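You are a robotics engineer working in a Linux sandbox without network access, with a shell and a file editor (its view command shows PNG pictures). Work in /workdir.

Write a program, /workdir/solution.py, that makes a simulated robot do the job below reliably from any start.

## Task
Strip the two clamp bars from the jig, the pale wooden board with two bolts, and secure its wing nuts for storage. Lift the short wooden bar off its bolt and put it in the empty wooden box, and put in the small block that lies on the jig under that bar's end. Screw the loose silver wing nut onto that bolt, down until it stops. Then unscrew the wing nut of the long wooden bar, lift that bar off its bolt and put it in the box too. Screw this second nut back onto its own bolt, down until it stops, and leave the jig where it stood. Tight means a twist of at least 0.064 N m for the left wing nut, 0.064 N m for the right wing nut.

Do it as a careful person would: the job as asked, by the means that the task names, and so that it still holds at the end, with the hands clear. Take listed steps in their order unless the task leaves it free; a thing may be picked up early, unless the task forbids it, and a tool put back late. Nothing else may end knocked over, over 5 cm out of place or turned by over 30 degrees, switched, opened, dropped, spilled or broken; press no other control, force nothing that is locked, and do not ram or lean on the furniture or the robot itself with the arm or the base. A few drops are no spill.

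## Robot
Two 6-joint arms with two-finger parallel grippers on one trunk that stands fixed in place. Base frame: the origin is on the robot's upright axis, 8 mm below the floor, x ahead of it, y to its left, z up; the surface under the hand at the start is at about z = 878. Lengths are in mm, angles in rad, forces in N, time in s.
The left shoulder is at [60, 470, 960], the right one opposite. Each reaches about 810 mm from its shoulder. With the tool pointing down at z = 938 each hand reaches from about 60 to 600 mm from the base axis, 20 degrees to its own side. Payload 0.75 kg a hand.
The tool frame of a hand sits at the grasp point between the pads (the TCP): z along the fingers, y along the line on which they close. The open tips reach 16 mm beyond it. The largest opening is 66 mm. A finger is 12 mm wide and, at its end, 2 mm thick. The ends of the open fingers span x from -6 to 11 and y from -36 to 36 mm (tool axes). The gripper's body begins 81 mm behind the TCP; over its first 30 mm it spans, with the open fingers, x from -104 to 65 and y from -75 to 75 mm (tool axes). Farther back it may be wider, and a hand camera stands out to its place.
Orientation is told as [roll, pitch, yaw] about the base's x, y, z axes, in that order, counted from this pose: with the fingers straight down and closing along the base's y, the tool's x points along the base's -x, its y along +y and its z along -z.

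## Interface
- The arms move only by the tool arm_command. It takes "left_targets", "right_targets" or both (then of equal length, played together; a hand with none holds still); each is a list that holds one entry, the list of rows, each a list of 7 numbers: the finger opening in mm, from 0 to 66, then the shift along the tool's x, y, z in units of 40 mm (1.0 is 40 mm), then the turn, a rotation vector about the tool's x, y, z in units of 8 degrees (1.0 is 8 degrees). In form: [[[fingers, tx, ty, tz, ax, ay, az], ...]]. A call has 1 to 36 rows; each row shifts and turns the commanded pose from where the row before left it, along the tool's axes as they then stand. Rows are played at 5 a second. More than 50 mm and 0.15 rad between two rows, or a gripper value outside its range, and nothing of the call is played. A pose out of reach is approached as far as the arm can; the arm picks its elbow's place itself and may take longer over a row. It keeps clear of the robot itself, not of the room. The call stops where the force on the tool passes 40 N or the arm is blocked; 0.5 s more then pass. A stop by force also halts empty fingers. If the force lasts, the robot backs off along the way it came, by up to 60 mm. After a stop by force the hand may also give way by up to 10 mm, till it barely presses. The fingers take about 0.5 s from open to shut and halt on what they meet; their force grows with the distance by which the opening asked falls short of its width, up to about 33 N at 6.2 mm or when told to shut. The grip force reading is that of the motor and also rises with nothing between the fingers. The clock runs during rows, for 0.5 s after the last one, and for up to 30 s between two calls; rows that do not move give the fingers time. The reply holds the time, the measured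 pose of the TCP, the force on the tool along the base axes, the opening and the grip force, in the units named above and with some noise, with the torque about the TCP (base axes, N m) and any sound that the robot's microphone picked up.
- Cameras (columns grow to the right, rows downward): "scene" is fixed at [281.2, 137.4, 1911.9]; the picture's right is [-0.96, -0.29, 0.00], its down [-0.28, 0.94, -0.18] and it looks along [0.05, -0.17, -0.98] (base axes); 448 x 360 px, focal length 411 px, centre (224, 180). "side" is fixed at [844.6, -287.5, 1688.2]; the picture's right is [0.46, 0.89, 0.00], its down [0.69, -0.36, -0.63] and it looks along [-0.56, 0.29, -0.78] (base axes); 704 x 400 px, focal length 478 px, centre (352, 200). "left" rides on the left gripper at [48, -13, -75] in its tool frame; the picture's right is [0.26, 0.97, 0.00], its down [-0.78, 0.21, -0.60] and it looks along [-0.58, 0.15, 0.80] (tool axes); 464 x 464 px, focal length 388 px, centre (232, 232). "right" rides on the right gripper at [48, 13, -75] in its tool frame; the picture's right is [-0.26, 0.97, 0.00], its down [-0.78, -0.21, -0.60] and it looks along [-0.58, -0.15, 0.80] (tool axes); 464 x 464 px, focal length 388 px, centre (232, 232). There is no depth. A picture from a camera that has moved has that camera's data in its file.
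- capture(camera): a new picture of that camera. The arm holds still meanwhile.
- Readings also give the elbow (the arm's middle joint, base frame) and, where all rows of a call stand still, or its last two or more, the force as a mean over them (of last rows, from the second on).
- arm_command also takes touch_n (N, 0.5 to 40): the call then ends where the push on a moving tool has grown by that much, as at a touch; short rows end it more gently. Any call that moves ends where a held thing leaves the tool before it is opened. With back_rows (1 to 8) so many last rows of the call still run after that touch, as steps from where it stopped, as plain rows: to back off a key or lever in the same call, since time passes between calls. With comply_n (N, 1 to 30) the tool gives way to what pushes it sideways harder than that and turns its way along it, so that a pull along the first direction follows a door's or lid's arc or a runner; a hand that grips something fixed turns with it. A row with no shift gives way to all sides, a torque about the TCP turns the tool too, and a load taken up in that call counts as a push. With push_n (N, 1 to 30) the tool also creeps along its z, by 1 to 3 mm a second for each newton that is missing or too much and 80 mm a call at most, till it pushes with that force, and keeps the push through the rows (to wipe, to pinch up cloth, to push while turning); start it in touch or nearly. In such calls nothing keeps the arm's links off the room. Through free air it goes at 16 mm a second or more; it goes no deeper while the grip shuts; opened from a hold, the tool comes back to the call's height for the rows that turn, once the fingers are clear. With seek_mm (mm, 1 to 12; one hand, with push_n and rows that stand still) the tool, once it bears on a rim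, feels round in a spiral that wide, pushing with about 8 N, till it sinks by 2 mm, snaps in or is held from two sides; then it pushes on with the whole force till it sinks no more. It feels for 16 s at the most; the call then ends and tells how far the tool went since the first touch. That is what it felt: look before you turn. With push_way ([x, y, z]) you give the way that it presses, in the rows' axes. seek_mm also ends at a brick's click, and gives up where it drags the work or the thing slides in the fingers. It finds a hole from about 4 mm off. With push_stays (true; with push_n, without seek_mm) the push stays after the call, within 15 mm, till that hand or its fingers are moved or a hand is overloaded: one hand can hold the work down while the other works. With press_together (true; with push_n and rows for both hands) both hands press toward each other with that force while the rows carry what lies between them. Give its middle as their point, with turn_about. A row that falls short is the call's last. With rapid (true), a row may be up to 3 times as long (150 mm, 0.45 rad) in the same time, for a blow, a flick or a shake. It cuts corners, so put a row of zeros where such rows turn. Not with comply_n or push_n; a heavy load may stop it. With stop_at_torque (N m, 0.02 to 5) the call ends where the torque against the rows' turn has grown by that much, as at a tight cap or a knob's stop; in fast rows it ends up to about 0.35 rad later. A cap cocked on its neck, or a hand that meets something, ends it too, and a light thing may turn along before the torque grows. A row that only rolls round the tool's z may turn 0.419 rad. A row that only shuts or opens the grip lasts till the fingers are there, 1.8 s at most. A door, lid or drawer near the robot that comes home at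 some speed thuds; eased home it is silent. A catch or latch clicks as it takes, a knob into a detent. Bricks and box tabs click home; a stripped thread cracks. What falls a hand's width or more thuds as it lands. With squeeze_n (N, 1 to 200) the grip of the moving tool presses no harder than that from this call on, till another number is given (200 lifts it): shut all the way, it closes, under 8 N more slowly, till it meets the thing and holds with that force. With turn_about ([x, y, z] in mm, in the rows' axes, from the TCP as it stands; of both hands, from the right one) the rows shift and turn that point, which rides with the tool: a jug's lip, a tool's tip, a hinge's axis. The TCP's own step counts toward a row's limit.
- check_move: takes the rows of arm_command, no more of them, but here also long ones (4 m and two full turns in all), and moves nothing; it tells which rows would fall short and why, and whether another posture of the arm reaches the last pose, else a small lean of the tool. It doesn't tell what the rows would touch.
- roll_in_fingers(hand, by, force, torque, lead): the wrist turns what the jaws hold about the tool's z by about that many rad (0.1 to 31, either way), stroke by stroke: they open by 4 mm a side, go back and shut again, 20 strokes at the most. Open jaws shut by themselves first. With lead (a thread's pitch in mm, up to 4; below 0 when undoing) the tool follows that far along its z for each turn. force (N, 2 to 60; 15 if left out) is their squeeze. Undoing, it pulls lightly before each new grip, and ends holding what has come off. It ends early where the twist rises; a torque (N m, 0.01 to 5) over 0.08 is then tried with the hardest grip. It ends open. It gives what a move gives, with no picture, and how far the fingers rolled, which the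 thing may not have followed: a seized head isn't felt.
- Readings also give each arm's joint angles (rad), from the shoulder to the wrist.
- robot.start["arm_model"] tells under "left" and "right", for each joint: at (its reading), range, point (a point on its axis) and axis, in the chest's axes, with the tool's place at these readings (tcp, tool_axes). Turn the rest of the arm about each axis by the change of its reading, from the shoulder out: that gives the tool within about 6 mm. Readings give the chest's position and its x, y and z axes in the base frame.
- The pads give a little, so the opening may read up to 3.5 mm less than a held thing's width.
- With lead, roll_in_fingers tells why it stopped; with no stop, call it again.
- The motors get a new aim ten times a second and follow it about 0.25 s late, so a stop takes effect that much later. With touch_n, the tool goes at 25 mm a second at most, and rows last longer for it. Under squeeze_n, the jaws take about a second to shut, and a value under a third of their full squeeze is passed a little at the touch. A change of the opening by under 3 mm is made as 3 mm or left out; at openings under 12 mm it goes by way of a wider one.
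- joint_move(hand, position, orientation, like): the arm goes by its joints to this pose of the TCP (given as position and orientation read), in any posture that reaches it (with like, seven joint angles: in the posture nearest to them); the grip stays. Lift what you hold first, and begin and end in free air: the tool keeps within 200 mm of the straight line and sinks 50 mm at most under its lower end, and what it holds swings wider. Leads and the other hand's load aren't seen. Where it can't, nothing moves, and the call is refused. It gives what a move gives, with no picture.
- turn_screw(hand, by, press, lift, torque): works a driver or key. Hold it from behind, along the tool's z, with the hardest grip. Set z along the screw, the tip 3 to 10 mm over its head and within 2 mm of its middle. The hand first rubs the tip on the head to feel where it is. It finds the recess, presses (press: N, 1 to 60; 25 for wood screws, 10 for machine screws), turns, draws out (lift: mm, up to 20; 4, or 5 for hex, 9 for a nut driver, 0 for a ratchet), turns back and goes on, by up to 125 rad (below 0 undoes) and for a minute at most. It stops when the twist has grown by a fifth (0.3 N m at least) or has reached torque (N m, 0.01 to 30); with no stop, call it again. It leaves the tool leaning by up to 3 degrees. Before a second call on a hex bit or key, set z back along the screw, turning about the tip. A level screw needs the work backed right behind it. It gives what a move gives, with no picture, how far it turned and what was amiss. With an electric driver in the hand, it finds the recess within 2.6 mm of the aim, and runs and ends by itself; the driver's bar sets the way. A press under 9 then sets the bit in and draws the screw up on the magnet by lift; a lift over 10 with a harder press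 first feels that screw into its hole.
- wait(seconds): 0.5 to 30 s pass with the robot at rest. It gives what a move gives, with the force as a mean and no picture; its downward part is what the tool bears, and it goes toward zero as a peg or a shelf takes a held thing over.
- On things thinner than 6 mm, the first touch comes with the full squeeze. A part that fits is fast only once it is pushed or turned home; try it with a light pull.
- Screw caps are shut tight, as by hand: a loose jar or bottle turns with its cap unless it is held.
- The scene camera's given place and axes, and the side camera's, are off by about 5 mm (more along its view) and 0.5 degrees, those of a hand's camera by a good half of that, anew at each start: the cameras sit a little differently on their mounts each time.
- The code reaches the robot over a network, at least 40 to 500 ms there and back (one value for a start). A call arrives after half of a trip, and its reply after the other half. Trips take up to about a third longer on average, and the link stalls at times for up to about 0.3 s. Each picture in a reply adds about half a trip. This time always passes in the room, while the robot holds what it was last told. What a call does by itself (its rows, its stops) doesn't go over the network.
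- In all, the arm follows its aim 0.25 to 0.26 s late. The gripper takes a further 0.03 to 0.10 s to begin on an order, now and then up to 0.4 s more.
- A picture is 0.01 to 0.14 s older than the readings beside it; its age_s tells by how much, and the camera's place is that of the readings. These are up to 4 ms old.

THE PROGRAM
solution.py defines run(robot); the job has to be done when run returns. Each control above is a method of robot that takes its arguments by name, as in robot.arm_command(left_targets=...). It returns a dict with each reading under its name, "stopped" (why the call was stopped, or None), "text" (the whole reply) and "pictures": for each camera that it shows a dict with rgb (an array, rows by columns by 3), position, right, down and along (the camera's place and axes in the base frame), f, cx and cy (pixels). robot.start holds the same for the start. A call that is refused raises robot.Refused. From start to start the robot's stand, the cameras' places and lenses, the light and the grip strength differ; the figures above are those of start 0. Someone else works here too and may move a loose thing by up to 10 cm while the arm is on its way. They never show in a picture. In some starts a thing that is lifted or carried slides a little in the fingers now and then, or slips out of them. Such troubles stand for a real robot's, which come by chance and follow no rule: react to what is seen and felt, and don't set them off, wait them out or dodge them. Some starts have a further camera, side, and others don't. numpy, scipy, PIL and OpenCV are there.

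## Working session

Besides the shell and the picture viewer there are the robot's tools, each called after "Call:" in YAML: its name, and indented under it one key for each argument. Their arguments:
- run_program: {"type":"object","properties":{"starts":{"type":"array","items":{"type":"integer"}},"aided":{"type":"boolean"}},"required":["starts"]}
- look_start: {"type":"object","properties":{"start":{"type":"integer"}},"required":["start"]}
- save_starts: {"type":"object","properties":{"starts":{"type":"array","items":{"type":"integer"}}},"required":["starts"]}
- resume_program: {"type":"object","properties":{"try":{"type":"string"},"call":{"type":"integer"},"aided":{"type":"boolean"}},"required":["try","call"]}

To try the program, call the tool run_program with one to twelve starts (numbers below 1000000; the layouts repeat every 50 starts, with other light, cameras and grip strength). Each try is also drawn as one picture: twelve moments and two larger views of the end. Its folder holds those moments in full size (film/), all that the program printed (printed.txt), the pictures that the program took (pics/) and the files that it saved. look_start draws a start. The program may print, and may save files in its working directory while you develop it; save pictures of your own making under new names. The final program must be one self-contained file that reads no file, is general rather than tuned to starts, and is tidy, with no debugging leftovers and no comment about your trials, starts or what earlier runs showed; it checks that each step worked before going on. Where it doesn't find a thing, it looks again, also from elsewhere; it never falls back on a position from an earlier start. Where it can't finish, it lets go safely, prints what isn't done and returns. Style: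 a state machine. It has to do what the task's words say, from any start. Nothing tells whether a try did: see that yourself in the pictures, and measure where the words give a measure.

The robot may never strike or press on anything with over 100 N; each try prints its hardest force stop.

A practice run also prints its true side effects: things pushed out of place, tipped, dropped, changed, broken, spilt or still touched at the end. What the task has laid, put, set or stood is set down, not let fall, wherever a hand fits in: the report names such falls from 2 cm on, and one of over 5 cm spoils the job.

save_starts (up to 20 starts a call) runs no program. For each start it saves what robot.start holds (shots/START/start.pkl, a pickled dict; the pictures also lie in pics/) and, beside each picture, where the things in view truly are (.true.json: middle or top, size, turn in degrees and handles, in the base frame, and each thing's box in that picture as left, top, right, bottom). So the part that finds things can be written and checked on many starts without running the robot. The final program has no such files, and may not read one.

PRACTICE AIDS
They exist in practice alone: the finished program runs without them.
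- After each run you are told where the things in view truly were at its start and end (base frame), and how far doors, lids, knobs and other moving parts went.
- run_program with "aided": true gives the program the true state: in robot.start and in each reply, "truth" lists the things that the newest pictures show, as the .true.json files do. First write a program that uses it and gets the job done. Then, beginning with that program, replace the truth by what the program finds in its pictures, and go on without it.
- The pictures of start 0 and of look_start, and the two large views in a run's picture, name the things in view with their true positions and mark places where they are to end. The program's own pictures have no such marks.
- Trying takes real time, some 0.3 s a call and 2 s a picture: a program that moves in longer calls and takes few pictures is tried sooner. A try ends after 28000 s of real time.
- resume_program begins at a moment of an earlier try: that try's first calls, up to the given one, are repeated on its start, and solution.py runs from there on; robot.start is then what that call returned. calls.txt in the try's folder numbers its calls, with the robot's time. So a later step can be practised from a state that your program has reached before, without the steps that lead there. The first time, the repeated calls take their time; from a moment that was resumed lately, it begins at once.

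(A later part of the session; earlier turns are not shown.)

Call:
run_program:
  starts: [3,17,30,46,14,35]
  aided: true

```text
start 3: the program ran to its end; ended at 459 s after 146 calls; force stops 0; side effects: hold down was dragged, not carried; hold down was dragged, not carried; picture: runs/011_start3/film.png
truly, at the start (base frame, mm): short hold-down bar middle [323.0, 41.0, 897.0], turned -31.0 degrees; kit box top [361.0, -155.0, 868.0], turned -90.0 degrees; heel block middle [337.0, 15.0, 886.0], turned -60.0 degrees; small parts jig middle [339.0, 175.0, 897.0], turned -90.0 degrees; long hold-down bar middle [331.0, 143.0, 885.0], turned -36.0 degrees; left wing nut middle [333.0, 140.0, 913.0], turned -90.0 degrees; kit box middle [361.0, -155.0, 893.0], turned -90.0 degrees; right wing nut middle [231.0, -55.0, 871.0], turned -90.0 degrees; pine offcut middle [505.0, -226.0, 870.0], turned -125.0 degrees; pine offcut middle [511.0, -271.0, 870.0], turned -9.0 degrees; pine offcut middle [502.0, -316.0, 870.0], turned -133.0 degrees
truly, at the end (base frame, mm): short hold-down bar middle [313.0, -4.0, 897.0], turned -33.0 degrees; kit box top [364.0, -170.0, 868.0], turned -92.0 degrees; heel block middle [325.0, -28.0, 886.0], turned -63.0 degrees; small parts jig middle [332.0, 129.0, 897.0], turned -92.0 degrees; long hold-down bar middle [324.0, 98.0, 885.0], turned -38.0 degrees; left wing nut middle [325.0, 95.0, 919.0], turned -97.0 degrees; right wing nut middle [231.0, -55.0, 871.0], turned -90.0 degrees; kit box middle [364.0, -170.0, 893.0], turned -92.0 degrees; pine offcut middle [502.0, -316.0, 870.0], turned -133.0 degrees; pine offcut middle [511.0, -271.0, 870.0], turned -9.0 degrees; sanding block middle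 [510.0, -496.0, 878.0], turned -82.0 degrees; pine offcut middle [505.0, -226.0, 870.0], turned -125.0 degrees; table insert middle [662.0, 24.0, 858.0], turned -90.0 degrees

start 17: the program ran to its end; ended at 409 s after 132 calls; force stops 0; side effects: jig was pushed out of place; hold down was dragged, not carried; hold down was dragged, not carried; picture: runs/011_start17/film.png
truly, at the start (base frame, mm): short hold-down bar middle [389.0, 96.0, 909.0], turned -24.0 degrees; kit box top [451.0, -94.0, 880.0], turned -83.0 degrees; heel block middle [406.0, 72.0, 898.0], turned -53.0 degrees; small parts jig middle [388.0, 231.0, 910.0], turned -83.0 degrees; long hold-down bar middle [385.0, 198.0, 897.0], turned -29.0 degrees; left wing nut middle [387.0, 196.0, 926.0], turned -83.0 degrees; right wing nut middle [310.0, -10.0, 883.0], turned -83.0 degrees; kit box middle [451.0, -94.0, 905.0], turned -83.0 degrees; sanding block middle [641.0, -413.0, 890.0], turned -75.0 degrees
truly, at the end (base frame, mm): short hold-down bar middle [389.0, 129.0, 909.0], turned -46.0 degrees; kit box top [454.0, -114.0, 880.0], turned -83.0 degrees; heel block middle [397.0, 100.0, 898.0], turned -74.0 degrees; small parts jig middle [436.0, 255.0, 910.0], turned -103.0 degrees; long hold-down bar middle [421.0, 226.0, 897.0], turned -49.0 degrees; left wing nut middle [422.0, 223.0, 925.0], turned 60.0 degrees; right wing nut middle [310.0, -10.0, 883.0], turned -83.0 degrees; kit box middle [454.0, -114.0, 905.0], turned -83.0 degrees; table insert middle [727.0, 121.0, 870.0], turned -83.0 degrees; pine offcut middle [600.0, -144.0, 885.0], turned -118.0 degrees; pine offcut middle [611.0, -236.0, 882.0], turned -126.0 degrees; sanding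 block middle [641.0, -413.0, 890.0], turned -75.0 degrees; pine offcut middle [614.0, -193.0, 885.0], turned -2.0 degrees

start 30: the program ran to its end; ended at 467 s after 157 calls; force stops 0; side effects: hold down was dragged, not carried; hold down was dragged, not carried; picture: runs/011_start30/film.png
truly, at the start (base frame, mm): short hold-down bar middle [387.0, 101.0, 904.0], turned -25.0 degrees; kit box top [448.0, -90.0, 875.0], turned -84.0 degrees; heel block middle [404.0, 77.0, 894.0], turned -53.0 degrees; small parts jig middle [388.0, 236.0, 905.0], turned -84.0 degrees; long hold-down bar middle [384.0, 203.0, 892.0], turned -30.0 degrees; left wing nut middle [386.0, 201.0, 921.0], turned -84.0 degrees; right wing nut middle [307.0, -5.0, 878.0], turned -84.0 degrees; kit box middle [448.0, -90.0, 900.0], turned -84.0 degrees; pine offcut middle [599.0, -143.0, 878.0], turned -119.0 degrees; pine offcut middle [610.0, -187.0, 878.0], turned -2.0 degrees; pine offcut middle [606.0, -233.0, 878.0], turned -127.0 degrees
truly, at the end (base frame, mm): short hold-down bar middle [444.0, 126.0, 904.0], turned -17.0 degrees; kit box top [448.0, -90.0, 875.0], turned -84.0 degrees; heel block middle [464.0, 105.0, 894.0], turned -45.0 degrees; small parts jig middle [426.0, 260.0, 905.0], turned -75.0 degrees; long hold-down bar middle [426.0, 226.0, 892.0], turned -22.0 degrees; left wing nut middle [428.0, 225.0, 928.0], turned 56.0 degrees; right wing nut middle [307.0, -5.0, 878.0], turned -84.0 degrees; kit box middle [448.0, -90.0, 900.0], turned -84.0 degrees; table insert middle [726.0, 123.0, 865.0], turned -84.0 degrees; pine offcut middle [599.0, -143.0, 878.0], turned -119.0 degrees; sanding block middle [635.0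, -411.0, 885.0], turned -76.0 degrees; pine offcut middle [606.0, -233.0, 878.0], turned -127.0 degrees; pine offcut middle [610.0, -187.0, 878.0], turned -2.0 degrees

start 46: the program ran to its end; ended at 469 s after 154 calls; force stops 0; side effects: hold down was dragged, not carried; hold down was dragged, not carried; picture: runs/011_start46/film.png
truly, at the start (base frame, mm): short hold-down bar middle [385.0, 97.0, 902.0], turned -26.0 degrees; kit box top [443.0, -95.0, 873.0], turned -84.0 degrees; heel block middle [402.0, 73.0, 891.0], turned -54.0 degrees; small parts jig middle [388.0, 232.0, 902.0], turned -84.0 degrees; long hold-down bar middle [384.0, 199.0, 890.0], turned -31.0 degrees; right wing nut middle [304.0, -8.0, 876.0], turned -84.0 degrees; left wing nut middle [386.0, 197.0, 918.0], turned -84.0 degrees; kit box middle [443.0, -95.0, 898.0], turned -84.0 degrees; pine offcut middle [593.0, -150.0, 875.0], turned -119.0 degrees; pine offcut middle [604.0, -194.0, 875.0], turned -3.0 degrees; pine offcut middle [600.0, -240.0, 875.0], turned -128.0 degrees
truly, at the end (base frame, mm): short hold-down bar middle [399.0, 52.0, 902.0], turned -27.0 degrees; kit box top [449.0, -110.0, 873.0], turned -88.0 degrees; heel block middle [414.0, 29.0, 891.0], turned -58.0 degrees; small parts jig middle [410.0, 186.0, 902.0], turned -88.0 degrees; long hold-down bar middle [403.0, 155.0, 890.0], turned -34.0 degrees; left wing nut middle [405.0, 152.0, 918.0], turned 162.0 degrees; right wing nut middle [304.0, -8.0, 876.0], turned -84.0 degrees; kit box middle [449.0, -110.0, 898.0], turned -88.0 degrees; table insert middle [724.0, 114.0, 863.0], turned -84.0 degrees; pine offcut middle [593.0, -150.0, 875.0], turned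 -119.0 degrees; pine offcut middle [600.0, -240.0, 875.0], turned -128.0 degrees; sanding block middle [626.0, -418.0, 883.0], turned -76.0 degrees; pine offcut middle [604.0, -194.0, 875.0], turned -3.0 degrees

start 14: the program ran to its end; ended at 443 s after 146 calls; force stops 0; side effects: hold down was dragged, not carried; hold down was dragged, not carried; picture: runs/011_start14/film.png
truly, at the start (base frame, mm): short hold-down bar middle [440.0, 8.0, 910.0], turned -32.0 degrees; kit box top [476.0, -189.0, 880.0], turned -91.0 degrees; heel block middle [454.0, -18.0, 899.0], turned -61.0 degrees; small parts jig middle [458.0, 142.0, 910.0], turned -91.0 degrees; long hold-down bar middle [450.0, 110.0, 897.0], turned -37.0 degrees; right wing nut middle [348.0, -87.0, 884.0], turned -91.0 degrees; left wing nut middle [452.0, 107.0, 926.0], turned -91.0 degrees; kit box middle [476.0, -189.0, 905.0], turned -91.0 degrees; pine offcut middle [621.0, -258.0, 886.0], turned 144.0 degrees
truly, at the end (base frame, mm): short hold-down bar middle [470.0, -34.0, 910.0], turned -30.0 degrees; kit box top [479.0, -199.0, 880.0], turned -90.0 degrees; heel block middle [484.0, -58.0, 899.0], turned -61.0 degrees; small parts jig middle [485.0, 100.0, 910.0], turned -89.0 degrees; long hold-down bar middle [477.0, 68.0, 897.0], turned -33.0 degrees; left wing nut middle [479.0, 66.0, 931.0], turned 178.0 degrees; right wing nut middle [348.0, -87.0, 884.0], turned -91.0 degrees; kit box middle [479.0, -199.0, 905.0], turned -90.0 degrees; table insert middle [779.0, -13.0, 871.0], turned -91.0 degrees; pine offcut middle [615.0, -351.0, 883.0], turned -134.0 degrees; pine offcut middle [621.0, -258.0, 886.0], turned 144.0 degrees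; pine offcut middle [625.0, -306.0, 883.0], turned -10.0 degrees; sanding block middle [621.0, -531.0, 890.0], turned -83.0 degrees

start 35: the program ran to its end; ended at 468 s after 160 calls; force stops 1, the hardest at 40 N; side effects: hold down was dragged, not carried; hold down was dragged, not carried; picture: runs/011_start35/film.png
truly, at the start (base frame, mm): short hold-down bar middle [460.0, -51.0, 907.0], turned -38.0 degrees; kit box top [476.0, -250.0, 878.0], turned -97.0 degrees; heel block middle [471.0, -78.0, 896.0], turned -66.0 degrees; small parts jig middle [491.0, 80.0, 907.0], turned -97.0 degrees; long hold-down bar middle [480.0, 49.0, 895.0], turned -43.0 degrees; right wing nut middle [358.0, -136.0, 881.0], turned -97.0 degrees; left wing nut middle [481.0, 47.0, 923.0], turned -97.0 degrees; kit box middle [476.0, -250.0, 903.0], turned -97.0 degrees
truly, at the end (base frame, mm): short hold-down bar middle [472.0, -87.0, 907.0], turned -35.0 degrees; kit box top [476.0, -253.0, 878.0], turned -96.0 degrees; heel block middle [484.0, -112.0, 896.0], turned -64.0 degrees; small parts jig middle [500.0, 45.0, 907.0], turned -96.0 degrees; long hold-down bar middle [489.0, 13.0, 895.0], turned -42.0 degrees; left wing nut middle [491.0, 11.0, 929.0], turned 58.0 degrees; right wing nut middle [358.0, -136.0, 881.0], turned -97.0 degrees; kit box middle [476.0, -253.0, 903.0], turned -96.0 degrees; table insert middle [795.0, -105.0, 868.0], turned -97.0 degrees; pine offcut middle [598.0, -425.0, 880.0], turned -140.0 degrees; pine offcut middle [612.0, -382.0, 880.0], turned -15.0 degrees; pine offcut middle [611.0, -336.0, 880.0], turned -132.0 degrees; sanding block middle [586.0, -605.0, 888.0], turned -89.0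 degrees
```

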